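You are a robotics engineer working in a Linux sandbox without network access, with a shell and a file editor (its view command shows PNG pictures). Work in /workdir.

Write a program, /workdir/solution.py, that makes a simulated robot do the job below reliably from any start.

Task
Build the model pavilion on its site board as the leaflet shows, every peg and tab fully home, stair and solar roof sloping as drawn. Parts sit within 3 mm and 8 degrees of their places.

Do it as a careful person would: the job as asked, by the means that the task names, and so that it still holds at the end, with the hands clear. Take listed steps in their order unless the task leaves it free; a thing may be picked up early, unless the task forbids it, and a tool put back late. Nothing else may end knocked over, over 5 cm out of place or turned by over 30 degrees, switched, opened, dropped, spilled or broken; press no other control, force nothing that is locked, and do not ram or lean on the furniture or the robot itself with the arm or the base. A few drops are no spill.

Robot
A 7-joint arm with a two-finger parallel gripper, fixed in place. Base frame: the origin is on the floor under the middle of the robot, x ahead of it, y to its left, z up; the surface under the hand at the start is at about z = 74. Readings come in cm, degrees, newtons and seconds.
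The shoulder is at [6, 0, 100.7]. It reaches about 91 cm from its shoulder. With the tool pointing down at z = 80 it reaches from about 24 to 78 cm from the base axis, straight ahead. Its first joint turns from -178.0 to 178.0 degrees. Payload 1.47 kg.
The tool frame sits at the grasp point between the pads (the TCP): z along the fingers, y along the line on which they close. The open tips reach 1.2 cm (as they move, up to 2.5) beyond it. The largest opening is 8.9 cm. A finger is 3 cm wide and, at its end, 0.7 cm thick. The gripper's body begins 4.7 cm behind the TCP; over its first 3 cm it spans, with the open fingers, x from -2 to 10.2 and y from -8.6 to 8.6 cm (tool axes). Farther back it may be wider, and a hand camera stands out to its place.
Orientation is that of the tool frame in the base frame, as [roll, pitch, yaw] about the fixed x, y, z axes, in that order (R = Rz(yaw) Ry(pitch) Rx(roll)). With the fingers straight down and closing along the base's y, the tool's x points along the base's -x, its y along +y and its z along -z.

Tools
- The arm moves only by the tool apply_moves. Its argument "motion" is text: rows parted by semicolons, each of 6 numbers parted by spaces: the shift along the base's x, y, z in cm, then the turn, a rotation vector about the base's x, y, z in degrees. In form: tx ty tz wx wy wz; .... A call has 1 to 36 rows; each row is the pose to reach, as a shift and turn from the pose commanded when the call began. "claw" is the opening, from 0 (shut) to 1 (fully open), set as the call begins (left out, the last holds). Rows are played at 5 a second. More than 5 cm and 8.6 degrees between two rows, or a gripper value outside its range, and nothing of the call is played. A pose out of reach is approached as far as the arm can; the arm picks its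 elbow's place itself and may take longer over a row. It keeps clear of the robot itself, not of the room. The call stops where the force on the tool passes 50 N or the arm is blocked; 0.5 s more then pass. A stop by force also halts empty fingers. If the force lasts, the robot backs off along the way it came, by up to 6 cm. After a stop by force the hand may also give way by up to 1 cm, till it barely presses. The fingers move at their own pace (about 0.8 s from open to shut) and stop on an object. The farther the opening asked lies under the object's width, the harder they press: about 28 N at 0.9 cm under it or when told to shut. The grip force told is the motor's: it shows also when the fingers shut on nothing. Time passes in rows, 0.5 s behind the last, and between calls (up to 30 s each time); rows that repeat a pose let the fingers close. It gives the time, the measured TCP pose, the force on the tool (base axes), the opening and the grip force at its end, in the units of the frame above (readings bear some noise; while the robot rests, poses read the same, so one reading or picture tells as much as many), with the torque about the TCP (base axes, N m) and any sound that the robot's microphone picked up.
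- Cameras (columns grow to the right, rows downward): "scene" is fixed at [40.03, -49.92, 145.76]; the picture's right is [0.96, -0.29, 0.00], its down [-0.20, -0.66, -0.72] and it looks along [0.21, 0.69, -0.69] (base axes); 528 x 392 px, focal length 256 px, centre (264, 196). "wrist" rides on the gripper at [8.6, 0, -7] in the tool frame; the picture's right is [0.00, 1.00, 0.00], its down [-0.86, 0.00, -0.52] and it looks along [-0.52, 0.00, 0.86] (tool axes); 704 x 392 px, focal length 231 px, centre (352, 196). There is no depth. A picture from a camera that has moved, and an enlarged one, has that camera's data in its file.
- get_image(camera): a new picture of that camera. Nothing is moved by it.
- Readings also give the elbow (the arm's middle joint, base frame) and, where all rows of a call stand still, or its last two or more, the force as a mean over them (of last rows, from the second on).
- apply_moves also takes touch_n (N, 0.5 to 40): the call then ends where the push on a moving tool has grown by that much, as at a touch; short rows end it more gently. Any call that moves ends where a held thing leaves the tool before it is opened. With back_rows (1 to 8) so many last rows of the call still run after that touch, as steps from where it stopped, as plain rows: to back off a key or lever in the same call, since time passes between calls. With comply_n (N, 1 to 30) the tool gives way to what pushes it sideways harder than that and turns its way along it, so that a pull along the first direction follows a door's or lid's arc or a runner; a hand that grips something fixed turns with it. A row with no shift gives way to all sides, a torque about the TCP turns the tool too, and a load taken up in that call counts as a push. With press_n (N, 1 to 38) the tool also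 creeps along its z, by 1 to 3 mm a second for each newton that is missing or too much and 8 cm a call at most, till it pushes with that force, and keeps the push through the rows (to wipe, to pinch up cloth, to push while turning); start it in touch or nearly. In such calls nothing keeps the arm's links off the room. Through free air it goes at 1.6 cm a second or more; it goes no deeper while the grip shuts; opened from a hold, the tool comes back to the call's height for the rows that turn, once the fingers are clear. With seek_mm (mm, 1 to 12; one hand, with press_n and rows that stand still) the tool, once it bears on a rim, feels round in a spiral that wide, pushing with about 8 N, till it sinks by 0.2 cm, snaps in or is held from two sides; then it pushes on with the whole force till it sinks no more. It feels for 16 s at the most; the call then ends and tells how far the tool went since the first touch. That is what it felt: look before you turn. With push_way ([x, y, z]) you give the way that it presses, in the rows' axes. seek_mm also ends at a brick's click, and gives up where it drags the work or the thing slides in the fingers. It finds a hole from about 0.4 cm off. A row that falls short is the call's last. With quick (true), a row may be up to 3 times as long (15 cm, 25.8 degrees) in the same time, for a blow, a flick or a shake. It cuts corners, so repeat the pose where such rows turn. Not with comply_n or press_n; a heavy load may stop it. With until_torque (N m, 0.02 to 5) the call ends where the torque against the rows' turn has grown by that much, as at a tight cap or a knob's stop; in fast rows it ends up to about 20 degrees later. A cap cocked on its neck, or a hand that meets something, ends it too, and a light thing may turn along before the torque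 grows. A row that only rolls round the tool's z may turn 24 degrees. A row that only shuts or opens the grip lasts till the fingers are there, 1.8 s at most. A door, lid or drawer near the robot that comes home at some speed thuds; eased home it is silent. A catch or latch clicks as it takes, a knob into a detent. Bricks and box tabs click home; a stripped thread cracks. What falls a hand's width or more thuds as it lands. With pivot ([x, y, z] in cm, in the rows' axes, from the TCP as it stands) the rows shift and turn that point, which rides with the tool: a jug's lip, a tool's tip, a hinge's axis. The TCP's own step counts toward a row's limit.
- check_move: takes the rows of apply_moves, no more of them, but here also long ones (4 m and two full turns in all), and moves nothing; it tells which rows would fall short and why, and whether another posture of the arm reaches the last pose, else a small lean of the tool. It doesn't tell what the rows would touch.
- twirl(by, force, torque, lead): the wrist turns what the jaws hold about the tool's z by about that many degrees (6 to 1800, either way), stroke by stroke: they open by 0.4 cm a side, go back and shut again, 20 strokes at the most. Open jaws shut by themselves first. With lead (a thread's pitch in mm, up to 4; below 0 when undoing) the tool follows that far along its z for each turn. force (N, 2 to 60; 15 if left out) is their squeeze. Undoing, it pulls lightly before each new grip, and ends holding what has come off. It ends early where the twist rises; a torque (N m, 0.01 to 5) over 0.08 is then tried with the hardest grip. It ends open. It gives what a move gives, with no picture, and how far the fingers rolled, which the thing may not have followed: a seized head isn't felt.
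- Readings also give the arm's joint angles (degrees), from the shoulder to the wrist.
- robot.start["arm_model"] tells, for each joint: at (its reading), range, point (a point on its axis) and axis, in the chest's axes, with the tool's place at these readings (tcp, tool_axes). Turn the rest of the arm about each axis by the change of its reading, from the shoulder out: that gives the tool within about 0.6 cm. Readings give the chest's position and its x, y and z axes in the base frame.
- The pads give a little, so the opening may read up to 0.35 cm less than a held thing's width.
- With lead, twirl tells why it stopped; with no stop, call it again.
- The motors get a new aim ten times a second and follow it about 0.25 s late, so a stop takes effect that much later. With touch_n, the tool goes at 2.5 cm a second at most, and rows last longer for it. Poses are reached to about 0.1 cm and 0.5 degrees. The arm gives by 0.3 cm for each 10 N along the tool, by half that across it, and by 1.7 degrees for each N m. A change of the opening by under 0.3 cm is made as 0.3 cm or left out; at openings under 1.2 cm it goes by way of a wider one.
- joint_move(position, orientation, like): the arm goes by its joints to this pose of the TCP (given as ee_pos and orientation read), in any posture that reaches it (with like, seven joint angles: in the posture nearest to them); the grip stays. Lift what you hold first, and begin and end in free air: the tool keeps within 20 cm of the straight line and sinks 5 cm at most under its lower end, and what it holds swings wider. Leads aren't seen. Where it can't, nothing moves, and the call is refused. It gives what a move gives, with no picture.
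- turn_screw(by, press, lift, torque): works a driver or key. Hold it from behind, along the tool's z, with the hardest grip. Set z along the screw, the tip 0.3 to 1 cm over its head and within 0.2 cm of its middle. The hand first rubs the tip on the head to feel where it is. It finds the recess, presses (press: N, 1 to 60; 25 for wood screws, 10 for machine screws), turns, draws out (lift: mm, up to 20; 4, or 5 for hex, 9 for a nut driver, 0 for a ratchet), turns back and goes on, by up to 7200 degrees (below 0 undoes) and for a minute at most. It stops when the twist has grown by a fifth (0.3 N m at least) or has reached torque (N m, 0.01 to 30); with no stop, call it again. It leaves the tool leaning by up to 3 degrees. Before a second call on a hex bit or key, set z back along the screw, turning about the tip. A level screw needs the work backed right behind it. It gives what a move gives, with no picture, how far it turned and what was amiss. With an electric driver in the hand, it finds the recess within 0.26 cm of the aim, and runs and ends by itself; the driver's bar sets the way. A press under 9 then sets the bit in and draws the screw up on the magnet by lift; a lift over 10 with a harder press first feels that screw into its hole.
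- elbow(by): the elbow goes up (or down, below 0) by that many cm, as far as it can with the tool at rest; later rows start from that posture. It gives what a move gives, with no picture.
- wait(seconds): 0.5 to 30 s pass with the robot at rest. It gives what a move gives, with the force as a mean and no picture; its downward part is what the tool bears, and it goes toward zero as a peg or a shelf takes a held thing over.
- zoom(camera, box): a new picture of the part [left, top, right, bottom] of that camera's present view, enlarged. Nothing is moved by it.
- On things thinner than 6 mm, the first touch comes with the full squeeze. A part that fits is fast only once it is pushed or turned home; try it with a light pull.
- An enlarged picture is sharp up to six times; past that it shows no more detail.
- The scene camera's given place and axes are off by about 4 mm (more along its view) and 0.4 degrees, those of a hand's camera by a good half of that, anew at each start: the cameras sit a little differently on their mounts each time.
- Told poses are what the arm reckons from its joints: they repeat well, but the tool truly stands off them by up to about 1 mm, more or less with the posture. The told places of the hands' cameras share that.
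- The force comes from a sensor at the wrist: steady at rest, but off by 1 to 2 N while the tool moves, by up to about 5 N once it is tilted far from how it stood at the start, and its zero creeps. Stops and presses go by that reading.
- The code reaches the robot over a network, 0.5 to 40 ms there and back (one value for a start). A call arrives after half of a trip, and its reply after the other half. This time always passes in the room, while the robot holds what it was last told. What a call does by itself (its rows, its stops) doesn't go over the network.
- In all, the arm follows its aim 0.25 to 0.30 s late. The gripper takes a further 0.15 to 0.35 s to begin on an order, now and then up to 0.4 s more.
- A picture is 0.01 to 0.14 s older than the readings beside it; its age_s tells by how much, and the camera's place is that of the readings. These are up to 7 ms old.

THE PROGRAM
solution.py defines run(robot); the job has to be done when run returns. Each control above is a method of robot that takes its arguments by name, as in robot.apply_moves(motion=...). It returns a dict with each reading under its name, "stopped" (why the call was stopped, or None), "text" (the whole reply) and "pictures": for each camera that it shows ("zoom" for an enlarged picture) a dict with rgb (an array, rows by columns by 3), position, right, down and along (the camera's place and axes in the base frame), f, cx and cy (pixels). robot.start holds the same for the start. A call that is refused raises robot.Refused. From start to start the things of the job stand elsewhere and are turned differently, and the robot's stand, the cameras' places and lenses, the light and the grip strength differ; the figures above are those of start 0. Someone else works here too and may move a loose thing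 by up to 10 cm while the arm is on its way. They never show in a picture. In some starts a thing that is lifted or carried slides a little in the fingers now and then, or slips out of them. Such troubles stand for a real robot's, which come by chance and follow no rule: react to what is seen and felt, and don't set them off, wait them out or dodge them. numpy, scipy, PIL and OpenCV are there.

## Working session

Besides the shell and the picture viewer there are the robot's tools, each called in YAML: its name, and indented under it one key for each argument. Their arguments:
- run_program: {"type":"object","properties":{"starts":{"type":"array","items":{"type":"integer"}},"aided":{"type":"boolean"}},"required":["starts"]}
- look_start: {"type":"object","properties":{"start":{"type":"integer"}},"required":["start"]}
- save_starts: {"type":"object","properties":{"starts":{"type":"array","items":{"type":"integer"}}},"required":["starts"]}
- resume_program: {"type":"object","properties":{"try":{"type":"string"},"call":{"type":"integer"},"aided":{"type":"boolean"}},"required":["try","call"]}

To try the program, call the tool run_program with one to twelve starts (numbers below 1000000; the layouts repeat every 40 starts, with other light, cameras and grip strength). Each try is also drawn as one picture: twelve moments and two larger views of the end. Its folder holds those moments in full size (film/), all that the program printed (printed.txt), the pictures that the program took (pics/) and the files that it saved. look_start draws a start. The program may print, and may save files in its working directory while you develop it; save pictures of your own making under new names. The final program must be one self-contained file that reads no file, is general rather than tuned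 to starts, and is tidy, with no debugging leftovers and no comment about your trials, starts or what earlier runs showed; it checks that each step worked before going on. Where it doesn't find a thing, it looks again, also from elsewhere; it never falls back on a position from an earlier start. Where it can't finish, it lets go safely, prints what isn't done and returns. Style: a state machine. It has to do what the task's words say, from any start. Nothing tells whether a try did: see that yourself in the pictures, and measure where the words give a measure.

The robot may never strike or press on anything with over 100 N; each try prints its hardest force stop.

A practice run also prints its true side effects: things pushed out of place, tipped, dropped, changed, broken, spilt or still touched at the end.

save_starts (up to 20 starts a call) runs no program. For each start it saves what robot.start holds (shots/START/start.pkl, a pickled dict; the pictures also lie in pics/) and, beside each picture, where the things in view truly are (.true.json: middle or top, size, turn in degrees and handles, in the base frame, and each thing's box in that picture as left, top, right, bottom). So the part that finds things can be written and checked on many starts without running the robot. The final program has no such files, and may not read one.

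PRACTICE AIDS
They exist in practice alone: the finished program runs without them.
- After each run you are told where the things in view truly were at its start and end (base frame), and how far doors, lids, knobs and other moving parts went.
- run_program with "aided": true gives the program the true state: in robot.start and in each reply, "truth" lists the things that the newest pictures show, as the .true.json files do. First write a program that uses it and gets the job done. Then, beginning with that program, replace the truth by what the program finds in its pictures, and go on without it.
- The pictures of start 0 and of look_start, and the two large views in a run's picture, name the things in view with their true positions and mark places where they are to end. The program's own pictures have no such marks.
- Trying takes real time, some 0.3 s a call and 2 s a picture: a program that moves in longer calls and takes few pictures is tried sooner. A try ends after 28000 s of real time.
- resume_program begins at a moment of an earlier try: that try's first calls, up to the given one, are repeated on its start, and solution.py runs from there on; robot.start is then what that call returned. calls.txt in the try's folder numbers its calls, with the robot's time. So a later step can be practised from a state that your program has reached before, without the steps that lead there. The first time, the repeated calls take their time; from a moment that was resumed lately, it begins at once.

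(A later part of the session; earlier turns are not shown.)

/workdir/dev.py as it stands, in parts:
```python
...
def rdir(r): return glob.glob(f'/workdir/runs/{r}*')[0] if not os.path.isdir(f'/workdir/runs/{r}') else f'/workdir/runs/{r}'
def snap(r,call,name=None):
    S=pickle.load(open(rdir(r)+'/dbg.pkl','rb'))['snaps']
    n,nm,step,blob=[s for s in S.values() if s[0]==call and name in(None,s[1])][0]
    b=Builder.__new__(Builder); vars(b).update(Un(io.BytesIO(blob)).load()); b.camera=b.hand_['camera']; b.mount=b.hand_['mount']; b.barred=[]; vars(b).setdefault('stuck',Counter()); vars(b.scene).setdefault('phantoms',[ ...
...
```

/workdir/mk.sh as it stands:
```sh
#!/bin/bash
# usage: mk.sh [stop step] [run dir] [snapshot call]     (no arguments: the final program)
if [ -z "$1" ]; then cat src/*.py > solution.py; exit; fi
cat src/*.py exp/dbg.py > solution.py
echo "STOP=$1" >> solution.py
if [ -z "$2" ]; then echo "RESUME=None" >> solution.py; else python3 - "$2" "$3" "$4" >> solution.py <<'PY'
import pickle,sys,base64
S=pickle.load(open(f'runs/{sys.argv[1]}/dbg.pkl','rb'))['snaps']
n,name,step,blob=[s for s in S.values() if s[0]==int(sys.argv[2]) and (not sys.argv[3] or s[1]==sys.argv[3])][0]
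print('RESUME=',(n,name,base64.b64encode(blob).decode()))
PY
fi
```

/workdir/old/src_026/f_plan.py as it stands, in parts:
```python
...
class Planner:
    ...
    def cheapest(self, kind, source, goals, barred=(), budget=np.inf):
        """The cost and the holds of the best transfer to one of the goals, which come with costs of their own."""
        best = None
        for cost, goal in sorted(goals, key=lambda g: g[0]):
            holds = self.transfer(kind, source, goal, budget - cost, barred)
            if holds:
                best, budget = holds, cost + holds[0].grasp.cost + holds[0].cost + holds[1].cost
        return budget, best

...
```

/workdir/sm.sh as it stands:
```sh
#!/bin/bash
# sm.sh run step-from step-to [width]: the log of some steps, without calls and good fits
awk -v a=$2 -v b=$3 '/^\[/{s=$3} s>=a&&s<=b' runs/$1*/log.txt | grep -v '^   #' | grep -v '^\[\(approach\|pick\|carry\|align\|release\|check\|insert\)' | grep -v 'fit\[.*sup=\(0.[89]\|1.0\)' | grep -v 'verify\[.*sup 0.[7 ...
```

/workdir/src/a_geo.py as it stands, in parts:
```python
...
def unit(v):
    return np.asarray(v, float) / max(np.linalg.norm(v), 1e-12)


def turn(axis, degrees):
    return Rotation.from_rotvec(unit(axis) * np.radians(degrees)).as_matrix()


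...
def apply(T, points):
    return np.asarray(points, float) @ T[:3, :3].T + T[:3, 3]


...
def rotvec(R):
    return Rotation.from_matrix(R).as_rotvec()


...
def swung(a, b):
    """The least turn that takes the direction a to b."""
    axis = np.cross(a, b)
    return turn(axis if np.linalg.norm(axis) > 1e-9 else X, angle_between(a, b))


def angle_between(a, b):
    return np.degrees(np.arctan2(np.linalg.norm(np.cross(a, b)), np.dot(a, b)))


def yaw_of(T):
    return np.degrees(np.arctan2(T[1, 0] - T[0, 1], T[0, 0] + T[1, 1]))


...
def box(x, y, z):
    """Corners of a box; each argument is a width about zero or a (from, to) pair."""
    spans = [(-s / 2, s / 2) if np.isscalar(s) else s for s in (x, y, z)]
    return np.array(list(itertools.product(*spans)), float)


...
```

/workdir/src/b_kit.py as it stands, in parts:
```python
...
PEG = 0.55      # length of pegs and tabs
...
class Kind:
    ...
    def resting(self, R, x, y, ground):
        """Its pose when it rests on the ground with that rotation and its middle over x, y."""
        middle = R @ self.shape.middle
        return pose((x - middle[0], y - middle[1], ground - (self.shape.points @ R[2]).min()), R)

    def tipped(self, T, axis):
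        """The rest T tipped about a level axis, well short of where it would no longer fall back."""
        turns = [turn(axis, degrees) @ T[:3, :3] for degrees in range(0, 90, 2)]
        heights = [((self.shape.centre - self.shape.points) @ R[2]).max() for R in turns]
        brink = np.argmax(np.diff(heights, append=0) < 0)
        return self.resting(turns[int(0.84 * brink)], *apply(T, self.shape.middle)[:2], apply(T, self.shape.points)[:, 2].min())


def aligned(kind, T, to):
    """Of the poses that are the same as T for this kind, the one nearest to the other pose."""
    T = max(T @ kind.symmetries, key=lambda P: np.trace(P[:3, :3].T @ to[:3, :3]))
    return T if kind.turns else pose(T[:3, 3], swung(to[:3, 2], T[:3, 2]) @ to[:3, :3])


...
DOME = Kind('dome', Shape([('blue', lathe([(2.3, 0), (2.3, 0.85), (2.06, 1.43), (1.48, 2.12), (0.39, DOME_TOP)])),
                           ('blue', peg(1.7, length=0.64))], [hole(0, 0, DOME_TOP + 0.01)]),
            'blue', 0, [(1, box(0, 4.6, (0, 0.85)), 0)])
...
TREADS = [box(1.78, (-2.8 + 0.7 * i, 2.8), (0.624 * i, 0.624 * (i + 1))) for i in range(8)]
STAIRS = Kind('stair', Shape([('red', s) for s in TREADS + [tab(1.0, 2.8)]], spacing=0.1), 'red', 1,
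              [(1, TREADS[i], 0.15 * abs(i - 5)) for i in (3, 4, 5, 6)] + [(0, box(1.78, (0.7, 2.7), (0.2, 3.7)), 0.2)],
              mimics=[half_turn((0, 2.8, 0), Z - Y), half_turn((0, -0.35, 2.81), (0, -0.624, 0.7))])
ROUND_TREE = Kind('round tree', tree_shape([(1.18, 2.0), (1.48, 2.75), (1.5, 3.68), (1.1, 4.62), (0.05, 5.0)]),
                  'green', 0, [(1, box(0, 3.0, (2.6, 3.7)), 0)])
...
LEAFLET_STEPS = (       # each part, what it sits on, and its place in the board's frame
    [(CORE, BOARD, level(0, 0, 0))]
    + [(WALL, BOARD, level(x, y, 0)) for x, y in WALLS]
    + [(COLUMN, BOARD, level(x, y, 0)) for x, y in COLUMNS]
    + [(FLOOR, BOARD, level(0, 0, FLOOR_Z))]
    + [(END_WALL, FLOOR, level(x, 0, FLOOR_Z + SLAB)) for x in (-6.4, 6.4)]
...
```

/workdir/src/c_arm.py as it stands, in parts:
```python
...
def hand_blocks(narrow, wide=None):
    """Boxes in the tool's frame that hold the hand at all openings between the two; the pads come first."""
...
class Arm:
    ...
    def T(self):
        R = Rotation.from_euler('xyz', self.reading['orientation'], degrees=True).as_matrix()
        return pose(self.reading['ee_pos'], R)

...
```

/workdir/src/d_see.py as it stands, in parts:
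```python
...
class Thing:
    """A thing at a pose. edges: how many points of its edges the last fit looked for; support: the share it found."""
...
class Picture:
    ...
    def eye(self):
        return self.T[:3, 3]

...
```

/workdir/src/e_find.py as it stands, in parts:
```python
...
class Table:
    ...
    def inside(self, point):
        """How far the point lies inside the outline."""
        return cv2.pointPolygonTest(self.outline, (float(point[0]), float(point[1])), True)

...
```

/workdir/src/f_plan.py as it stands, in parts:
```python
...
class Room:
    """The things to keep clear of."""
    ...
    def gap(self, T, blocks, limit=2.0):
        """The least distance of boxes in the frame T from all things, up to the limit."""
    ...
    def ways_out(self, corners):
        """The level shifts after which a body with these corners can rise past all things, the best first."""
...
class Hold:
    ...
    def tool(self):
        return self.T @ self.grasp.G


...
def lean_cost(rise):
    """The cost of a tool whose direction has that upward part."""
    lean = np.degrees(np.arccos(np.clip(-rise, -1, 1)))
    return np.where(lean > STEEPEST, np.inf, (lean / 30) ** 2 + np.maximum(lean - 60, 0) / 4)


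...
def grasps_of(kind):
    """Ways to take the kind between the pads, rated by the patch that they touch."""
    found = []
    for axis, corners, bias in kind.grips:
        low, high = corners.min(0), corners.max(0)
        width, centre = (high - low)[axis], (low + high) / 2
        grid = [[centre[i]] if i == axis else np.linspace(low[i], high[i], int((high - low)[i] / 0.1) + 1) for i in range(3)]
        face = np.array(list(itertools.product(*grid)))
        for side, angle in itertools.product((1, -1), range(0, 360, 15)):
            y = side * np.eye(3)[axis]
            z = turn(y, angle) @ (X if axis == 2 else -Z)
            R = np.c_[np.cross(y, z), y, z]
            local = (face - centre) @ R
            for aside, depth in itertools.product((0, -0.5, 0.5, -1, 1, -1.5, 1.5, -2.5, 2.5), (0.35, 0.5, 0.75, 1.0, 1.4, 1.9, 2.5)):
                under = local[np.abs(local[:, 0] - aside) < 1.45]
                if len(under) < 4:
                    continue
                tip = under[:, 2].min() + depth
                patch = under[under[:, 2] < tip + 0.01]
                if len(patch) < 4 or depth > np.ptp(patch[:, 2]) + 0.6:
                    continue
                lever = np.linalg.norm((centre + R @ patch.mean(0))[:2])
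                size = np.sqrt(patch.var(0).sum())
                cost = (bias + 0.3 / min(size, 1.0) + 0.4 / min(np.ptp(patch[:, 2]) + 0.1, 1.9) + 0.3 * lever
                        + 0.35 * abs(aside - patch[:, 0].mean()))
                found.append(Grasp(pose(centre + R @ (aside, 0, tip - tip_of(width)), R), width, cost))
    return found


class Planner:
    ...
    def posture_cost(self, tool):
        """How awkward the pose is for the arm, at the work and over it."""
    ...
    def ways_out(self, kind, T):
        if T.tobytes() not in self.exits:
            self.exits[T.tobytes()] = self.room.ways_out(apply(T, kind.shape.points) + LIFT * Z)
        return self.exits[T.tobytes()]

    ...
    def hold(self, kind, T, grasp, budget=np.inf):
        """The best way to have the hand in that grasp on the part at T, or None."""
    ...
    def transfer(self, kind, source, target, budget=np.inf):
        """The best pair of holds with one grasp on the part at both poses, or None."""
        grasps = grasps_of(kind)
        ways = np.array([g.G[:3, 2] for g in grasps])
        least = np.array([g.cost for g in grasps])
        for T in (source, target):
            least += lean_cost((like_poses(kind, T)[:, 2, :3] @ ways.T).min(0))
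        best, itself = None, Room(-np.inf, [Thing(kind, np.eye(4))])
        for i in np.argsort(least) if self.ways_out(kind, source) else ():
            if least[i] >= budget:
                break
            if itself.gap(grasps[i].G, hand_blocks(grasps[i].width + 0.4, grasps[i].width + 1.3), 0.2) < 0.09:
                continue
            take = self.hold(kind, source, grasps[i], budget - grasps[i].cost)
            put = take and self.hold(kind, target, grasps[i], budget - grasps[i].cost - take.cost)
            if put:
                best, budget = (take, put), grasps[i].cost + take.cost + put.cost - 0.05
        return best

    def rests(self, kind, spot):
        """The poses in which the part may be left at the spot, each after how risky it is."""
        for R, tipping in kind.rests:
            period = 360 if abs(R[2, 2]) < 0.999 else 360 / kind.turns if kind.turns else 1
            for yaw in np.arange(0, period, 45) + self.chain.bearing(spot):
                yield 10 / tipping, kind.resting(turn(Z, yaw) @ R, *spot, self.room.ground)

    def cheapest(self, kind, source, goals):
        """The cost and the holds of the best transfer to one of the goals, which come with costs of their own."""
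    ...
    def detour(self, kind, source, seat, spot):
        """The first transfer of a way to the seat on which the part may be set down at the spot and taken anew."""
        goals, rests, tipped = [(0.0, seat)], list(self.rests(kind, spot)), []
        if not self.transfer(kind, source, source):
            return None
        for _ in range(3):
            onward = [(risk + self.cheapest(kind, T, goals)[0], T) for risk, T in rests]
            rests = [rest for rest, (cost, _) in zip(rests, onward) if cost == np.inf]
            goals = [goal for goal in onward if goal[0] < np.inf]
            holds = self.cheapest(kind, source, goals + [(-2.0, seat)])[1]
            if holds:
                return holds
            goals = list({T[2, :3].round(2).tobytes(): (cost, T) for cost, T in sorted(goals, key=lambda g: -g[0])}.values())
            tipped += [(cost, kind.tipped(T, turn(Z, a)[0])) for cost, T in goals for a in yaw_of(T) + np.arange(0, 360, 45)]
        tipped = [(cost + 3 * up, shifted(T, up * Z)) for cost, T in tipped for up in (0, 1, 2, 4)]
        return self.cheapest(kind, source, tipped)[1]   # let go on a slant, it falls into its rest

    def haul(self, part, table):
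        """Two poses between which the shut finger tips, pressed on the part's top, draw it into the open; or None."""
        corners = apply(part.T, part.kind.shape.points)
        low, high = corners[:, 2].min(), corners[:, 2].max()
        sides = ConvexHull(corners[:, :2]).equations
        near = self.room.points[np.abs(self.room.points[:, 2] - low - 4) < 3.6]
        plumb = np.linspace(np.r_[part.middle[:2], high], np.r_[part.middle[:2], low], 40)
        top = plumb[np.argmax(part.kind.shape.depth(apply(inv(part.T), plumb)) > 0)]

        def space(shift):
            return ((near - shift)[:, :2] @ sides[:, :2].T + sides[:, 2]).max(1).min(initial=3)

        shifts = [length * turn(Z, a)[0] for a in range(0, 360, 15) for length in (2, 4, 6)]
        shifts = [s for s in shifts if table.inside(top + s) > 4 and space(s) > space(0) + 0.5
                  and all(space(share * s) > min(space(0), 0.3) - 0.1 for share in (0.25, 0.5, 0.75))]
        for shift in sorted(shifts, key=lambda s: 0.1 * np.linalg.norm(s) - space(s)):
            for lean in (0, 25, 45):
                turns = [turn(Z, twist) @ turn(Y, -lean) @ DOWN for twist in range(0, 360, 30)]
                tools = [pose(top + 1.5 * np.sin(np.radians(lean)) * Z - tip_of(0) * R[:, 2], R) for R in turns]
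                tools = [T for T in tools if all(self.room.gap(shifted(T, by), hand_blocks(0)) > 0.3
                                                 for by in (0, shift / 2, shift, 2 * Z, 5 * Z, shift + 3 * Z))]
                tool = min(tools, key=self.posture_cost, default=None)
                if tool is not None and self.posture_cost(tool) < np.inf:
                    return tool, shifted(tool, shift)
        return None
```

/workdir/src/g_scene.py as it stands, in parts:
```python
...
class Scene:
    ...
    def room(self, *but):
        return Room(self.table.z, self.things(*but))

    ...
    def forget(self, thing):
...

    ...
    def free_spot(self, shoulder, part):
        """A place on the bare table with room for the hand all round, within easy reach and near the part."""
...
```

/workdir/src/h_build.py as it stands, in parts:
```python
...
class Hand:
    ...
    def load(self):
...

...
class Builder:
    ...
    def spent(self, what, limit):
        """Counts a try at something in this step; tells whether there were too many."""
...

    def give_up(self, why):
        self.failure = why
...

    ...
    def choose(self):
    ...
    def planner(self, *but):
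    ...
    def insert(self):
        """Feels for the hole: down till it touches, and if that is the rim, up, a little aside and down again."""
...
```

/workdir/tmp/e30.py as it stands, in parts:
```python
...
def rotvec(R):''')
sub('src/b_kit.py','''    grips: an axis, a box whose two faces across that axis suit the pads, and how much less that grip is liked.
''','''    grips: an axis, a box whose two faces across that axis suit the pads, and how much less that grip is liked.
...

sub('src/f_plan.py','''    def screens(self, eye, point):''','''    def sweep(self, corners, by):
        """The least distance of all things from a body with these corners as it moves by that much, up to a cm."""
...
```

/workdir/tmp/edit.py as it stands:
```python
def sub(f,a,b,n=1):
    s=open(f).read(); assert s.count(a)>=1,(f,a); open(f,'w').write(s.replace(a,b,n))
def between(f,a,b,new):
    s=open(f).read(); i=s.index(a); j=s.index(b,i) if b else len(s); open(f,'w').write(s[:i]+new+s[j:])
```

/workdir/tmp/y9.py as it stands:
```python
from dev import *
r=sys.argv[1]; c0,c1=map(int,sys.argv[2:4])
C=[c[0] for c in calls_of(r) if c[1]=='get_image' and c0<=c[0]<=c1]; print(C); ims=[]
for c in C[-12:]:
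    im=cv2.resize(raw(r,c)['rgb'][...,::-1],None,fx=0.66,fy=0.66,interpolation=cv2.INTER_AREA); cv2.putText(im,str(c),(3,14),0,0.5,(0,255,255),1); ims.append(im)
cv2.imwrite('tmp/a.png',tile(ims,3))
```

```bash
cd /workdir && cat > tmp/e31.py <<'E'
import sys; sys.path.insert(0,'tmp')
from edit import *
between('src/b_kit.py','    def tipped(self, T, axis):','\n\ndef aligned','''    def settled(self, down):
        """The way in its own frame that points down in the end if it is let go on the ground with that way down."""
        arms = self.shape.points - self.shape.centre
        for _ in range(150):
            arm = arms[np.argmax(arms @ down)]
            down = unit(down - 0.015 * unit(arm - (arm @ down) * down))
        return down

    def tipped(self, R, toward):
        """The rest R tipped toward another rotation, well short of where it would no longer fall back."""
        down, other = -R[2], max((-toward[2] @ S[:3, :3] for S in self.symmetries), key=lambda way: -R[2] @ way)
        axis = unit(rotvec(swung(down, other)))
        brink = next(a for a in range(2, 180, 2) if angle_between(self.settled(turn(axis, a) @ down), down) > 15)
        return R @ turn(axis, -0.8 * min(brink, angle_between(down, other)))
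''')
sub('src/b_kit.py',"for i in (3, 4, 5, 6)] + [(0, box(1.78, (0.7, 2.7), (0.2, 3.7)), 0.2)],","""for i in (3, 4, 5, 6)] + [(0, box(1.78, (0.7, 2.7), (0.2, 3.7)), 0.2)]
              + [(2, box(1.0, (0, 0.7), (-PEG, 3.12)), 1)],""")
between('src/f_plan.py','''            goals = list({T[2, :3]''','    def haul','''            goals = list({T[2, :3].round(2).tobytes(): (cost, T) for cost, T in sorted(goals, key=lambda g: -g[0])}.values())
            slants += [(cost, kind.tipped(T[:3, :3], source[:3, :3])) for cost, T in goals]
        goals = [(cost + 3 * up, kind.resting(turn(Z, yaw) @ R, *spot, self.room.ground + up))
                 for cost, R in slants for yaw in range(0, 360, 45) for up in (0, 1, 2, 4)]
        return self.cheapest(kind, source, goals)[1]    # let go on a slant, it falls into its rest

''')
sub('src/f_plan.py','goals, rests, tipped = ','goals, rests, slants = ')
E
python3 tmp/e31.py; cat > tmp/z3.py <<'E'
from dev import *
import cProfile,pstats
r,c=sys.argv[1],int(sys.argv[2])
b=snap(r,c,'choose'); b.tries=Counter()
class H: camera=b.camera
b.hand=H; t0=time.time(); pr=cProfile.Profile(); prof=len(sys.argv)>3
if prof: pr.enable()
s=b.choose(); pr.disable()
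print(r,c,'%.0fs'%(time.time()-t0),s.__name__,b.part.kind.name)
if s==b.approach: print('w %.1f'%b.take.grasp.width,'%.2f %.2f %.2f'%(b.take.grasp.cost,b.take.cost,b.put.cost),b.seating,'down',-b.put.T[2,:3],'low %.1f'%apply(b.put.T,b.part.kind.shape.points)[:,2].min(),'lean %.0f>%.0f'%tuple(angle_between(h.tool[:3,2],-Z) for h in (b.take,b.put)),flush=True)
if prof: pstats.Stats(pr).sort_stats('cumtime').print_stats(22)
E
python3 tmp/z3.py 030_start6 454 & python3 tmp/z3.py 030_start17 463 p | cut -c1-150; wait
```

```text
030_start6 454 2s search stair
030_start17 463 181s approach stair
w 1.8 1.83 0.01 9.84 False down [-0.784 -0.415  0.462] low 74.0 lean 3>52
         80452585 function calls (80452558 primitive calls) in 180.633 seconds

   Ordered by: cumulative time
   List reduced from 262 to 22 due to restriction <22>

   ncalls  tottime  percall  cumtime  percall filename:lineno(function)
        1    0.000    0.000  180.640  180.640 /workdir/src/h_build.py:221(choose)
        3    0.011    0.004  180.629   60.210 /workdir/src/h_build.py:244(plans)
     1363    6.903    0.005  179.940    0.132 /workdir/src/f_plan.py:253(transfer)
        1    0.002    0.002  179.360  179.360 /workdir/src/f_plan.py:292(detour)
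       92    0.009    0.000  178.840    1.944 /workdir/src/f_plan.py:279(cheapest)
   125953    1.398    0.000  119.972    0.001 /workdir/src/f_plan.py:223(hold)
   481346   34.975    0.000  101.269    0.000 /workdir/src/f_plan.py:23(gap)
    30227    0.372    0.000   59.099    0.002 /workdir/src/f_plan.py:197(posture_cost)
    12280    4.284    0.000   56.449    0.005 /workdir/src/c_arm.py:62(solve)
  6985340   40.444    0.000   40.444    0.000 {method 'reduce' of 'numpy.ufunc' objects}
  1509291    0.663    0.000   22.608    0.000 {method 'all' of 'numpy.ndarray' objects}
   178469   10.696    0.000   20.412    0.000 /workdir/src/c_arm.py:49(forward)
   161722    0.722    0.000   19.826    0.000 /workdir/src/a_geo.py:50(offset)
   161730    4.338    0.000   16.878    0.000 /workdir/src/a_geo.py:41(rotvec)
   520784    5.894    0.000   15.461    0.000 /workdir/src/f_plan.py:16(nearness)
  1057900   14.848    0.000   15.083    0.000 /workdir/src/a_geo.py:29(apply)
    10205    0.014    0.000   11.804    0.001 {built-in method builtins.next}
    10196    0.085    0.000   11.527    0.001 /workdir/src/f_plan.py:218(aside)
    20392    0.054    0.000   11.334    0.001 /workdir/src/f_plan.py:220(<genexpr>)
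    10202    0.032    0.000   11.282    0.001 {built-in method builtins.all}
    40784    0.120    0.000   11.248    0.000 /workdir/src/f_plan.py:221(<genexpr>)
```

```bash
cd /workdir && cat > tmp/z4.py <<'E'
from dev import *
b=snap('030_start6',454,'choose'); sc=b.scene
class H: camera=b.camera
b.hand=H; part=[t for t in sc.loose if t.kind is STAIRS][0]; P=b.planner(part)
print(part.middle,part.T[:3,:3].round(2),'leaflet',sc.leaflet.T[:3,3],yaw_of(sc.leaflet.T),'board',sc.board.T[:3,3],yaw_of(sc.board.T),'ways',P.ways_out(STAIRS,part.T)[:3])
C=Counter()
for g in grasps_of(STAIRS):
    tool=part.T@g.G
    if lean_cost(tool[2,2])==np.inf or abs(tool[2,1])>0.5: continue
    k=(round(g.width,1),int(round(angle_between(tool[:3,2],-Z)/15)*15*np.sign(tool[:2,2]@(tool[:2,3]-b.chain.shoulder[:2]))))
    if P.room.gap(tool,hand_blocks(g.width)[:2],0.2)<0.1: C[k,'tips']+=1
    elif P.posture_cost(tool)==np.inf: C[k,'posture']+=1
    elif not P.hold(STAIRS,part.T,g): C[k,'gap']+=1
    else: C[k,'OK']+=1
for k in sorted({k for k,_ in C}): print(k,{w:n for (kk,w),n in C.items() if kk==k})
E
python3 tmp/z4.py; python3 tmp/y9.py 030_start6 433 454
```

```text
[72.152 35.836 74.865] [[ 0.01 -0.27 -0.96]
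 [ 0.01 -0.96  0.27]
 [-1.   -0.01 -0.01]] leaflet [75.627 38.83  73.983] -53.65760666249622 board [53.632 35.475 75.722] -48.86335492359868 ways [array([0., 0., 0.])]
(np.float64(1.4), -75) {'tips': 52, 'posture': 18}
(np.float64(1.4), -60) {'tips': 60, 'posture': 20}
(np.float64(1.4), -45) {'posture': 26, 'tips': 54}
(np.float64(1.4), -30) {'posture': 38, 'tips': 46}
(np.float64(1.4), -15) {'posture': 60, 'tips': 24}
(np.float64(1.4), 0) {'posture': 70, 'tips': 14}
(np.float64(1.4), 15) {'gap': 46, 'posture': 14, 'tips': 24}
(np.float64(1.4), 30) {'posture': 38, 'tips': 46}
(np.float64(1.4), 45) {'tips': 56, 'posture': 24}
(np.float64(1.4), 60) {'tips': 60, 'posture': 20}
(np.float64(1.4), 75) {'tips': 52, 'posture': 18}
(np.float64(2.1), -75) {'tips': 52, 'posture': 18}
(np.float64(2.1), -60) {'tips': 60, 'posture': 20}
(np.float64(2.1), -45) {'posture': 26, 'tips': 54}
(np.float64(2.1), -30) {'posture': 38, 'tips': 46}
(np.float64(2.1), -15) {'posture': 60, 'tips': 24}
(np.float64(2.1), 0) {'posture': 70, 'tips': 14}
(np.float64(2.1), 15) {'posture': 26, 'tips': 24, 'gap': 26, 'OK': 8}
(np.float64(2.1), 30) {'posture': 38, 'tips': 46}
(np.float64(2.1), 45) {'tips': 56, 'posture': 24}
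(np.float64(2.1), 60) {'tips': 60, 'posture': 20}
(np.float64(2.1), 75) {'tips': 52, 'posture': 18}
(np.float64(2.8), -75) {'tips': 52, 'posture': 18}
(np.float64(2.8), -60) {'tips': 60, 'posture': 20}
(np.float64(2.8), -45) {'posture': 26, 'tips': 54}
(np.float64(2.8), -30) {'posture': 38, 'tips': 46}
(np.float64(2.8), -15) {'posture': 60, 'tips': 24}
(np.float64(2.8), 0) {'posture': 70, 'tips': 14}
(np.float64(2.8), 15) {'posture': 48, 'tips': 24, 'OK': 6, 'gap': 6}
(np.float64(2.8), 30) {'posture': 38, 'tips': 46}
(np.float64(2.8), 45) {'posture': 26, 'tips': 54}
(np.float64(2.8), 60) {'tips': 60, 'posture': 20}
(np.float64(2.8), 75) {'tips': 52, 'posture': 18}
(np.float64(3.5), -75) {'tips': 52, 'posture': 18}
(np.float64(3.5), -60) {'tips': 60, 'posture': 20}
(np.float64(3.5), -45) {'posture': 26, 'tips': 54}
(np.float64(3.5), -30) {'posture': 38, 'tips': 46}
(np.float64(3.5), -15) {'posture': 60, 'tips': 24}
(np.float64(3.5), 0) {'posture': 70, 'tips': 14}
(np.float64(3.5), 15) {'OK': 11, 'posture': 38, 'tips': 24, 'gap': 11}
(np.float64(3.5), 30) {'posture': 38, 'tips': 46}
(np.float64(3.5), 45) {'posture': 26, 'tips': 54}
(np.float64(3.5), 60) {'tips': 60, 'posture': 20}
(np.float64(3.5), 75) {'tips': 50, 'posture': 20}
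(np.float64(3.7), -75) {'tips': 52, 'posture': 18}
(np.float64(3.7), -60) {'tips': 52, 'posture': 18}
(np.float64(3.7), -45) {'tips': 48, 'posture': 22}
(np.float64(3.7), -30) {'posture': 26, 'tips': 44}
(np.float64(3.7), -15) {'posture': 44, 'tips': 26}
(np.float64(3.7), 0) {'posture': 56, 'tips': 14}
(np.float64(3.7), 15) {'posture': 40, 'tips': 26, 'OK': 4}
(np.float64(3.7), 30) {'OK': 26, 'tips': 44}
(np.float64(3.7), 45) {'tips': 48, 'gap': 7, 'OK': 15}
(np.float64(3.7), 60) {'tips': 52, 'gap': 9, 'OK': 9}
(np.float64(3.7), 75) {'tips': 50, 'posture': 20}
[436, 443, 450]
```

```bash
cd /workdir && sed -i 's/^    if P.room.gap(tool,hand_blocks(g.width)\[:2\]/    if Room(-np.inf,[Thing(STAIRS,np.eye(4))]).gap(g.G,hand_blocks(g.width+0.4,g.width+1.3),0.2)<0.09: C[k,"self"]+=1\n    elif P.room.gap(tool,hand_blocks(g.width)[:2]/' tmp/z4.py && python3 tmp/z4.py | grep -v ', -' | sed 's/np.float64//'
```

```text
[72.152 35.836 74.865] [[ 0.01 -0.27 -0.96]
 [ 0.01 -0.96  0.27]
 [-1.   -0.01 -0.01]] leaflet [75.627 38.83  73.983] -53.65760666249622 board [53.632 35.475 75.722] -48.86335492359868 ways [array([0., 0., 0.])]
((1.4), 0) {'self': 72, 'posture': 10, 'tips': 2}
((1.4), 15) {'self': 74, 'gap': 6, 'tips': 4}
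((1.4), 30) {'self': 74, 'tips': 10}
((1.4), 45) {'tips': 14, 'self': 60, 'posture': 6}
((1.4), 60) {'tips': 12, 'self': 62, 'posture': 6}
((1.4), 75) {'tips': 20, 'self': 42, 'posture': 8}
((2.1), 0) {'self': 72, 'posture': 10, 'tips': 2}
((2.1), 15) {'self': 74, 'gap': 6, 'tips': 4}
((2.1), 30) {'self': 74, 'tips': 10}
((2.1), 45) {'tips': 14, 'self': 60, 'posture': 6}
((2.1), 60) {'tips': 12, 'self': 62, 'posture': 6}
((2.1), 75) {'tips': 20, 'self': 42, 'posture': 8}
((2.8), 0) {'self': 72, 'posture': 10, 'tips': 2}
((2.8), 15) {'self': 74, 'posture': 6, 'tips': 4}
((2.8), 30) {'self': 74, 'tips': 10}
((2.8), 45) {'posture': 8, 'self': 60, 'tips': 12}
((2.8), 60) {'tips': 12, 'self': 62, 'posture': 6}
((2.8), 75) {'tips': 20, 'self': 42, 'posture': 8}
((3.5), 0) {'self': 72, 'posture': 10, 'tips': 2}
((3.5), 15) {'self': 74, 'posture': 6, 'tips': 4}
((3.5), 30) {'self': 74, 'tips': 10}
((3.5), 45) {'posture': 8, 'self': 60, 'tips': 12}
((3.5), 60) {'tips': 12, 'self': 62, 'posture': 6}
((3.5), 75) {'tips': 20, 'self': 42, 'posture': 8}
((3.7), 0) {'self': 60, 'posture': 8, 'tips': 2}
((3.7), 15) {'self': 70}
((3.7), 30) {'self': 70}
((3.7), 45) {'self': 70}
((3.7), 60) {'self': 70}
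((3.7), 75) {'self': 70}
```

```bash
cd /workdir && cat > tmp/e32.py <<'E'
import sys; sys.path.insert(0,'tmp')
from edit import *
sub('src/b_kit.py',"[(2, box(1.0, (0, 0.7), (-PEG, 3.12)), 1)]","[(2, box(1.0, (0, 0.7), (-PEG, 3.12)), 1), (2, TREADS[7] * [1, 1, 0] + box(0, 0, (0, 4.99)), 1)]".replace("TREADS[7] * [1, 1, 0] + box(0, 0, (0, 4.99))","box(1.78, (2.1, 2.8), (0, 4.99))"))
sub('src/f_plan.py','''        shifts = [length * turn(Z, a)[0] for a in range(0, 360, 15) for length in (2, 4, 6)]
        shifts = [s for s in shifts if table.inside(top + s) > 4 and space(s) > space(0) + 0.5
''','''        def ease(shift):
            return space(shift) - 0.4 * max(np.linalg.norm((top + shift - self.chain.shoulder)[:2]) - 66, 0)

        shifts = [length * turn(Z, a)[0] for a in range(0, 360, 15) for length in (2, 4, 6)]
        shifts = [s for s in shifts if table.inside(top + s) > 4 and ease(s) > ease(0) + 0.5
''')
sub('src/f_plan.py','''0.1 * np.linalg.norm(s) - space(s)):''','''0.1 * np.linalg.norm(s) - ease(s)):''')
sub('src/f_plan.py','''draw it into the open; or None."""''','''draw it into easier reach; or None."""''')
E
python3 tmp/e32.py; cat >> tmp/z4.py <<'E'
w=P.haul(part,sc.table); print(w and (w[0][:3,3],w[1][:3,3]-w[0][:3,3],w[0][:3,2]))
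E
python3 tmp/z4.py | grep -v ', -' | sed 's/np.float64//' | grep '5.0\|array' & python3 tmp/z3.py 030_start6 454; wait
```

```text
 [-1.   -0.01 -0.01]] leaflet [75.627 38.83  73.983] -53.65760666249622 board [53.632 35.475 75.722] -48.86335492359868 ways [array([0., 0., 0.])]
((5.0), 0) {'posture': 12, 'self': 50, 'tips': 22}
((5.0), 15) {'OK': 24, 'self': 44, 'tips': 26}
((5.0), 30) {'OK': 30, 'tips': 34, 'self': 20}
((5.0), 45) {'tips': 40, 'self': 22, 'gap': 5, 'OK': 17}
((5.0), 60) {'tips': 44, 'self': 20, 'gap': 12, 'OK': 4}
((5.0), 75) {'tips': 70}
030_start6 454 130s approach stair
w 5.0 3.81 0.52 0.47 False down [ 1. -0. -0.] low 74.0 lean 15>15
```

```bash
cd /workdir && cat > tmp/e33.py <<'E'
import sys; sys.path.insert(0,'tmp')
from edit import *
sub('src/f_plan.py','''        best, itself = None, Room(-np.inf, [Thing(kind, np.eye(4))])
''','''        best = None
''')
sub('src/f_plan.py','''            if itself.gap(grasps[i].G, hand_blocks(grasps[i].width + 0.4, grasps[i].width + 1.3), 0.2) < 0.09:
                continue
''','')
sub('src/f_plan.py','''R), width, cost))
    return found
''','''R), width, cost))
    itself = Room(-np.inf, [Thing(kind, np.eye(4))])
    return [g for g in found if itself.gap(g.G, hand_blocks(g.width + 0.4, g.width + 1.3), 0.2) > 0.09]
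''')
E
python3 tmp/e33.py; python3 tmp/z4.py | tail -1 & python3 tmp/z3.py 030_start6 454 p | cut -c1-150 | head -24; wait
```

```text
(array([72.152, 34.103, 78.534]), array([-1.035,  3.864,  0.   ]), array([ 0.   ,  0.707, -0.707]))
030_start6 454 118s approach stair
w 5.0 3.81 0.52 0.47 False down [ 1. -0. -0.] low 74.0 lean 15>15
         63172671 function calls (63172644 primitive calls) in 118.003 seconds

   Ordered by: cumulative time
   List reduced from 262 to 22 due to restriction <22>

   ncalls  tottime  percall  cumtime  percall filename:lineno(function)
        1    0.000    0.000  118.011  118.011 /workdir/src/h_build.py:221(choose)
        3    0.011    0.004  117.999   39.333 /workdir/src/h_build.py:244(plans)
      476    0.841    0.002  117.690    0.247 /workdir/src/f_plan.py:254(transfer)
        1    0.001    0.001  114.239  114.239 /workdir/src/f_plan.py:291(detour)
       83    0.002    0.000  113.493    1.367 /workdir/src/f_plan.py:278(cheapest)
    87556    1.155    0.000  112.837    0.001 /workdir/src/f_plan.py:224(hold)
    29416    0.301    0.000   55.531    0.002 /workdir/src/f_plan.py:198(posture_cost)
   169618   16.378    0.000   53.394    0.000 /workdir/src/f_plan.py:23(gap)
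    11475    4.020    0.000   53.289    0.005 /workdir/src/c_arm.py:62(solve)
  3236911   23.230    0.000   23.230    0.000 {method 'reduce' of 'numpy.ufunc' objects}
   176207   10.048    0.000   19.272    0.000 /workdir/src/c_arm.py:49(forward)
   160728    0.696    0.000   18.583    0.000 /workdir/src/a_geo.py:50(offset)
   569210    0.262    0.000   18.264    0.000 {method 'all' of 'numpy.ndarray' objects}
   160731    4.029    0.000   15.774    0.000 /workdir/src/a_geo.py:41(rotvec)
   427697   11.028    0.000   11.138    0.000 /workdir/src/a_geo.py:29(apply)
```

```bash
cd /workdir && cat > tmp/z5.py <<'E'
from dev import *
r='030_start12'; S=list(pickle.load(open(rdir(r)+'/dbg.pkl','rb'))['snaps'].values())
half=int(sys.argv[1]); seen=[]
for step,(kind,_,_) in enumerate(LEAFLET_STEPS):
    if kind in seen: continue
    seen.append(kind)
    if len(seen)%2!=half: continue
    c=[S[i-1][0] for i in range(1,len(S)) if S[i][1]=='approach' and S[i][2]==step][0]
    for R,tip in kind.rests[1:]:
        b=snap(r,c,'choose'); sc=b.scene
        class H: camera=b.camera
        b.hand=H; part=[t for t in sc.loose if t.kind is kind][0]
        sc.loose=[t for t in sc.loose if t.kind is not kind]
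        T=kind.resting(turn(Z,20)@R,*sc.free_spot(b.chain.shoulder,part),sc.table.z); out=f'{kind.name} {(-R[2]).round(2)} tip {tip:.0f}:'; t0=time.time()
        for n in range(4):
            t=Thing(kind,T); sc.loose.append(t); b.tries=Counter(); s=b.choose(); sc.forget(t)
            if s!=b.approach or b.part is not t: out+=' NONE'; break
            out+=' [%.0f>%.0f c%.0f'%(*(angle_between(h.tool[:3,2],-Z) for h in (b.take,b.put)),b.take.grasp.cost+b.take.cost+b.put.cost)
            if b.seating: out+=' seat]'; break
            d=-b.put.T[2,:3]; e=kind.settled(d); up=apply(b.put.T,kind.shape.points)[:,2].min()-sc.table.z
            out+=f' {e.round(1)}'+(f' slant {angle_between(d,e):.0f} up {up:.0f}]' if angle_between(d,e)>5 else ']')
            Rn=max((R2 for R2,_ in kind.rests),key=lambda R2:max(-R2[2]@S_[:3,:3]@e for S_ in kind.symmetries))
            T=b.put.T if angle_between(d,e)<=5 else kind.resting(turn(Z,yaw_of(b.put.T))@Rn,*b.put.T[:2,3],sc.table.z)
        print(out,'%.0fs'%(time.time()-t0),flush=True)
E
(python3 tmp/z5.py 0 > tmp/z5a.txt 2>&1 &) ; timeout 570 python3 tmp/z5.py 1 > tmp/z5b.txt 2>&1; cat tmp/z5a.txt tmp/z5b.txt | sed 's/  */ /g'
```

```text
orange wall [ 0. 1. -0.] tip 83: [0>0 c2 [0. 1. 0.]] [60>30 c9 seat] 24s
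orange wall [-0. -0. 1.] tip 6: [30>60 c7 [-1. 0. -0.]] [45>45 c7 seat] 25s
orange wall [-1. -0. -0.] tip 6: [45>45 c8 seat] 2s
upper floor [ 0. -0.74 0.67] tip 30: [57>75 c22 seat] 13s
upper floor [ 0.55 -0. 0.83] tip 17: [4>4 c1 [ 0.6 -0. 0.8]] [71>75 c21 seat] 24s
upper floor [-0. -0. 1.] tip 17: [15>33 c2 [-0. -0.7 0.7]] [72>60 c21 seat] 22s
window screen [ 0. -1. -0.] tip 83: [30>60 c11 [ 1. -0. -0.]] [30>60 c7 seat] 39s
window screen [-0. -0. 1.] tip 7: [30>60 c6 [-1. -0. -0.]] [45>45 c7 seat] 33s
window screen [-1. -0. -0.] tip 4: [30>60 c7 seat] 3s
dome [-0. -0. 1.] tip 13: [60>62 c12 [ 0. -0. -1.] slant 58 up 4] [0>0 c2 seat] 11s
lantern [ 1. -0. -0.08] tip 6: [10>10 c3 [ 1. 0. -0.1]] [55>30 c8 seat] 10s
lantern [-0. -0. 1.] tip 5: [15>32 c4 [0.7 0. 0.7]] [13>35 c5 [-1. -0. -0.1]] [55>30 c8 seat] 42s
lantern [ 0.73 -0. 0.68] tip 4: [2>2 c2 [-0.7 -0. 0.7]] [13>35 c5 [-1. -0. -0.1]] [55>30 c8 seat] 33s
pointed tree [ 0.97 -0. 0.23] tip 5: [1>1 c2 [ 1. -0. 0.2]] [59>45 c9 seat] 11s
lift core [ 0. 1. -0.] tip 43: [30>60 c12 seat] 6s
lift core [ 1. -0. -0.] tip 43: [30>60 c8 seat] 2s
lift core [-0. -0. 1.] tip 28: [45>45 c7 [-0. -1. -0.]] [45>45 c6 seat] 34s
column [ 1. -0. -0.] tip 6: [30>60 c9 seat] 3s
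yellow end wall [-1. -0. -0.] tip 83: [30>60 c9 seat] 3s
yellow end wall [ 0. -1. -0.] tip 6: [45>45 c7 seat] 3s
roof [-0. -0. 1.] tip 23: NONE 1s
solar roof [ 0. -0.22 0.98] tip 59: [43>60 c10 [ 0. 1. -0.]] [45>45 c7 [-0. 0. -1.]] [0>0 c2 seat] 83s
solar roof [-1. -0. -0.] tip 26: [30>60 c8 seat] 1s
solar roof [ 1. -0. -0.] tip 26: [15>41 c4 [ 0.6 0. -0.8]] [19>15 c3 seat] 41s
solar roof [ 0. 1. -0.] tip 20: [30>60 c8 [-0. 0. -1.]] [0>0 c2 seat] 40s
solar roof [-0.56 0. -0.83] tip 15: [19>15 c3 seat] 0s
solar roof [ 0.56 -0. -0.83] tip 15: [19>15 c3 seat] 0s
solar roof [ 0. -1. -0.] tip 9: [0>0 c1 [-0. -1. 0.]] [45>45 c8 seat] 41s
stair [-1. -0. -0.] tip 61: [45>45 c9 seat] 3s
Traceback (most recent call last):
 File "/workdir/src/h_build.py", line 251, in plans
 yield part, self.planner(part).detour(part.kind, part.T, seat, scene.free_spot(self.chain.shoulder, part))
 ~~~~~~~~~~~~~~~~~~~~~~~~~^^^^^^^^^^^^^^^^^^^^^^^^^^^^^^^^^^^^^^^^^^^^^^^^^^^^^^^^^^^^^^^^^^^^^
 File "/workdir/src/f_plan.py", line 304, in detour
 slants += [(cost, kind.tipped(T[:3, :3], source[:3, :3])) for cost, T in goals]
 ~~~~~~~~~~~^^^^^^^^^^^^^^^^^^^^^^^^^^^
 File "/workdir/src/b_kit.py", line 146, in tipped
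 brink = next(a for a in range(2, 180, 2) if angle_between(self.settled(turn(axis, a) @ down), down) > 15)
StopIteration

The above exception was the direct cause of the following exception:

Traceback (most recent call last):
 File "/workdir/tmp/z5.py", line 16, in <module>
 t=Thing(kind,T); sc.loose.append(t); b.tries=Counter(); s=b.choose(); sc.forget(t)
 ~~~~~~~~^^
 File "/workdir/src/h_build.py", line 233, in choose
 for self.part, holds in self.plans(sorted(parts, key=lambda t: abs(t.T[2, 2]) < 0.99)):
 ~~~~~~~~~~^^^^^^^^^^^^^^^^^^^^^^^^^^^^^^^^^^^^^^^^^^^^^^^^^^^^
RuntimeError: generator raised StopIteration
```

```bash
cd /workdir && python3 - <<'E'
import sys; sys.path.insert(0,'tmp')
from edit import *
between('src/b_kit.py',"        axis = unit(rotvec(swung(down, other)))",'\n\ndef aligned','''        axis, angles = rotvec(swung(down, other)), range(0, int(angle_between(down, other)), 2)
        safe = itertools.takewhile(lambda a: angle_between(self.settled(turn(axis, a) @ down), down) < 15, angles)
        return R @ turn(axis, -0.82 * max(safe, default=0))
''')
sub('tmp/z5.py',"    if len(seen)%2!=half: continue","    if kind not in (STAIRS,ROUND_TREE,DOME): continue")
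sub('tmp/z5.py',"for R,tip in kind.rests[1:]:","for R,tip in kind.rests[1+half::2]:")
E
(python3 tmp/z5.py 0 > tmp/z5a.txt 2>&1 &) ; timeout 570 python3 tmp/z5.py 1 > tmp/z5b.txt 2>&1; sleep 20; cat tmp/z5a.txt tmp/z5b.txt | sed 's/  */ /g'; pgrep -f z5.py
```

```text
dome [-0. -0. 1.] tip 13: [60>63 c12 [-0. -0. -1.] slant 57 up 4] [0>0 c2 seat] 11s
stair [-1. -0. -0.] tip 61: [45>45 c9 seat] 3s
stair [-0. -0.67 0.75] tip 29: [42>42 c7 [-0. 1. 0.] slant 47 up 0] [45>45 c7 [ 0. -0. -1.]] [0>0 c3 seat] 169s
stair [ 0. 0.34 -0.94] tip 7: [20>0 c5 seat] 3s
round tree [ 1. -0. -0.02] tip 6: [20>3 c4 [ 1. -0. -0.3]] [42>30 c6 seat] 43s
stair [ 1. -0. -0.] tip 61: [0>0 c3 [1. 0. 0.]] [45>45 c9 [ 0. -0. -1.]] [15>15 c3 seat] 161s
stair [ 0. 1. -0.] tip 24: [30>40 c5 [-0. 0.3 -0.9]] [20>0 c5 seat] 78s
round tree [ 0.95 -0. -0.3 ] tip 5: [12>60 c10 seat] 3s
```

```bash
cd /workdir && ./sm.sh 030_start12 12 13 190 | head -20; ./sm.sh 030_start12 16 19 190 | head -40; grep -h "seated" runs/030*/log.txt | awk '{print $(NF-2)}' | sort -n | uniq -c
```

```text
 == seated roof [0.08 -0.04 0.05] [0.05 -0.1 -0.07] in tool [0.08 0.05 -0.05] calls 2 -> release
[choose] step 12 call 336 t=483 real=621
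 grasp dome G [0. 0. 2.46] z [0. 0. -1.] w 4.6 costs 1.71 0.01 0.46 play 1.3 1.3 lean 3>0 seat
[back_off] step 13 call 345 t=499 real=632
[search] step 13 call 346 t=501 real=633
 find dome: 1.72 [62.89 -44.43 75.69] yaw -0 tilt 1 sup 0.92 0.4s
[choose] step 13 call 367 t=515 real=654
 grasp dome G [-0.59 0. 2.62] z [0.26 0. -0.97] w 4.6 costs 2.80 0.27 0.59 play 1.3 1.3 lean 15>15 seat
 == seated dome [0.07 -0.05 -0.17] [-0.11 -0.37 0.] in tool [0.03 0.04 0.19] calls 2 -> release
[choose] step 13 call 386 t=552 real=699
 grasp solar roof G [0. 0. 2.85] z [0. 0. -1.] w 3.6 costs 1.30 0.02 0.22 play 1.3 1.3 lean 1>0 seat
 !! made drop [54.1, -11.39, 94.59]
[recover] step 16 call 436 t=630 real=803
[search] step 16 call 438 t=642 real=805
 find stair: 1.48 [64.54 -5.4 74.86] yaw 88 tilt 91 sup 0.89 1.9s
[choose] step 16 call 459 t=657 real=831
 grasp stair G [2.48 1.75 5.21] z [-0.71 0. -0.71] w 2.1 costs 3.24 2.94 2.33 play 1.3 1.3 lean 46>45 seat
 fit[confirm] #467 stair: d=[0. -0. -0.] r=[-0.09 -0.01 -0.02] sup=0.79 n=1139 at [64.57 -3.26 75.02] tilt 89.3
 == seated stair [0.02 -0.03 -0.05] [0.05 0.1 0.12] in tool [0.06 -0.01 0.01] calls 2 -> release
[choose] step 16 call 489 t=708 real=887
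 grasp pointed tree G [0. 0. 3.71] z [0. 0. -1.] w 2.4 costs 1.20 0.33 0.03 play 1.3 1.3 lean 2>0 seat
 !! made drop [42.06, -14.45, 85.44]
[recover] step 17 call 501 t=722 real=907
[search] step 17 call 503 t=730 real=909
 verify[review_built] #524 solar roof sup 0.93 off [0.32 0.36]
 verify[review_built] #524 dome sup 0.93 off [0.26 1.28]
 find pointed tree: 1.45 [42.06 -14.56 79.32] yaw 2 tilt 0 sup 0.84 1.3s
[choose] step 17 call 524 t=743 real=931
 grasp pointed tree G [0. 0. 3.71] z [0. 0. -1.] w 2.4 costs 1.20 0.05 0.03 play 1.3 1.3 lean 0>1 seat
 == seated pointed tree [-0. 0. 0.01] [-0.27 0.03 -0.] in tool [-0. -0. -0.01] calls 2 -> release
[choose] step 17 call 543 t=774 real=963
 grasp round tree G [-1.38 0. 4.45] z [0.26 0. -0.97] w 3.0 costs 1.56 0.25 1.17 play 1.3 1.3 lean 15>15 seat
 !! made drop [38.79, 4.87, 90.64]
[recover] step 18 call 555 t=798 real=998
[search] step 18 call 557 t=808 real=999
 verify[review] #580 rack of walls and columns sup 0.96 off [0.3 0.27]
 find round tree: 1.64 [30.16 -7.74 75.34] yaw 49 tilt 83 sup 0.89 2.4s
[choose] step 18 call 580 t=832 real=1031
 grasp round tree G [1.49 0. 4.84] z [-0.26 0. -0.97] w 3.0 costs 1.68 0.35 0.79 play 1.3 1.3 lean 15>15 seat
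 == seated round tree [0.02 -0.02 -0.07] [-0.13 0.19 -0.] in tool [0.01 -0. 0.07] calls 2 -> release
[choose] step 18 call 599 t=880 real=1091
 grasp round tree G [-1.7 0. 4.71] z [0.87 0. -0.5] w 3.0 costs 1.78 1.31 5.76 play 1.3 1.3 lean 23>60 seat
 fit[confirm] #607 round tree: d=[0. 0. 0.] r=[0.04 0.16 0.02] sup=0.79 n=743 at [28.84 -9.55 75.05] tilt 83.5
 fit[measure_load] #616 round tree: d=[0.07 0.07 0.13] r=[0.48 0.21 -0.32] sup=0.78 n=341 at [41.27 -6.72 77.07] tilt 0.7
 == seated round tree [0. -0.02 -0.] [0. -0.17 0.] in tool [0.01 -0.01 -0.01] calls 2 -> release
[choose] step 19 call 622 t=918 real=1136
     66 2
      4 5
      2 8
```

```bash
cd /workdir && python3 - <<'E'
import sys; sys.path.insert(0,'tmp')
from edit import *
between('src/h_build.py',"        except self.hand.robot.Refused as refusal:","\n    def spent",'''        except (self.hand.robot.Refused, ValueError, RuntimeError, cv2.error) as error:    # or a fit has broken down
            print(f'{state.__name__} failed: {error}')
            if state == self.finish:
                return None
            if self.spent('error', 3) or self.scene.board is None:
                return self.give_up('a step kept failing') if self.hand.H is None else self.let_down
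            return self.choose if self.hand.H is None else self.set_aside
''')
E
sed -n '/    def do(self/,/def give_up/p' src/h_build.py; ./mk.sh 20 && echo "DROPS={13:[0.5],16:[1.0,0.6]}" >> solution.py
```

```text
    def do(self, state):
        try:
            return state()
        except Slipped:
            return self.let_down if self.arm.opening > 0.3 else self.recover
        except (self.hand.robot.Refused, ValueError, RuntimeError, cv2.error) as error:    # or a fit has broken down
            print(f'{state.__name__} failed: {error}')
            if state == self.finish:
                return None
            if self.spent('error', 3) or self.scene.board is None:
                return self.give_up('a step kept failing') if self.hand.H is None else self.let_down
            return self.choose if self.hand.H is None else self.set_aside

    def spent(self, what, limit):
        """Counts a try at something in this step; tells whether there were too many."""
        self.tries[what, self.step] += 1
        return self.tries[what, self.step] > limit

    def give_up(self, why):
```

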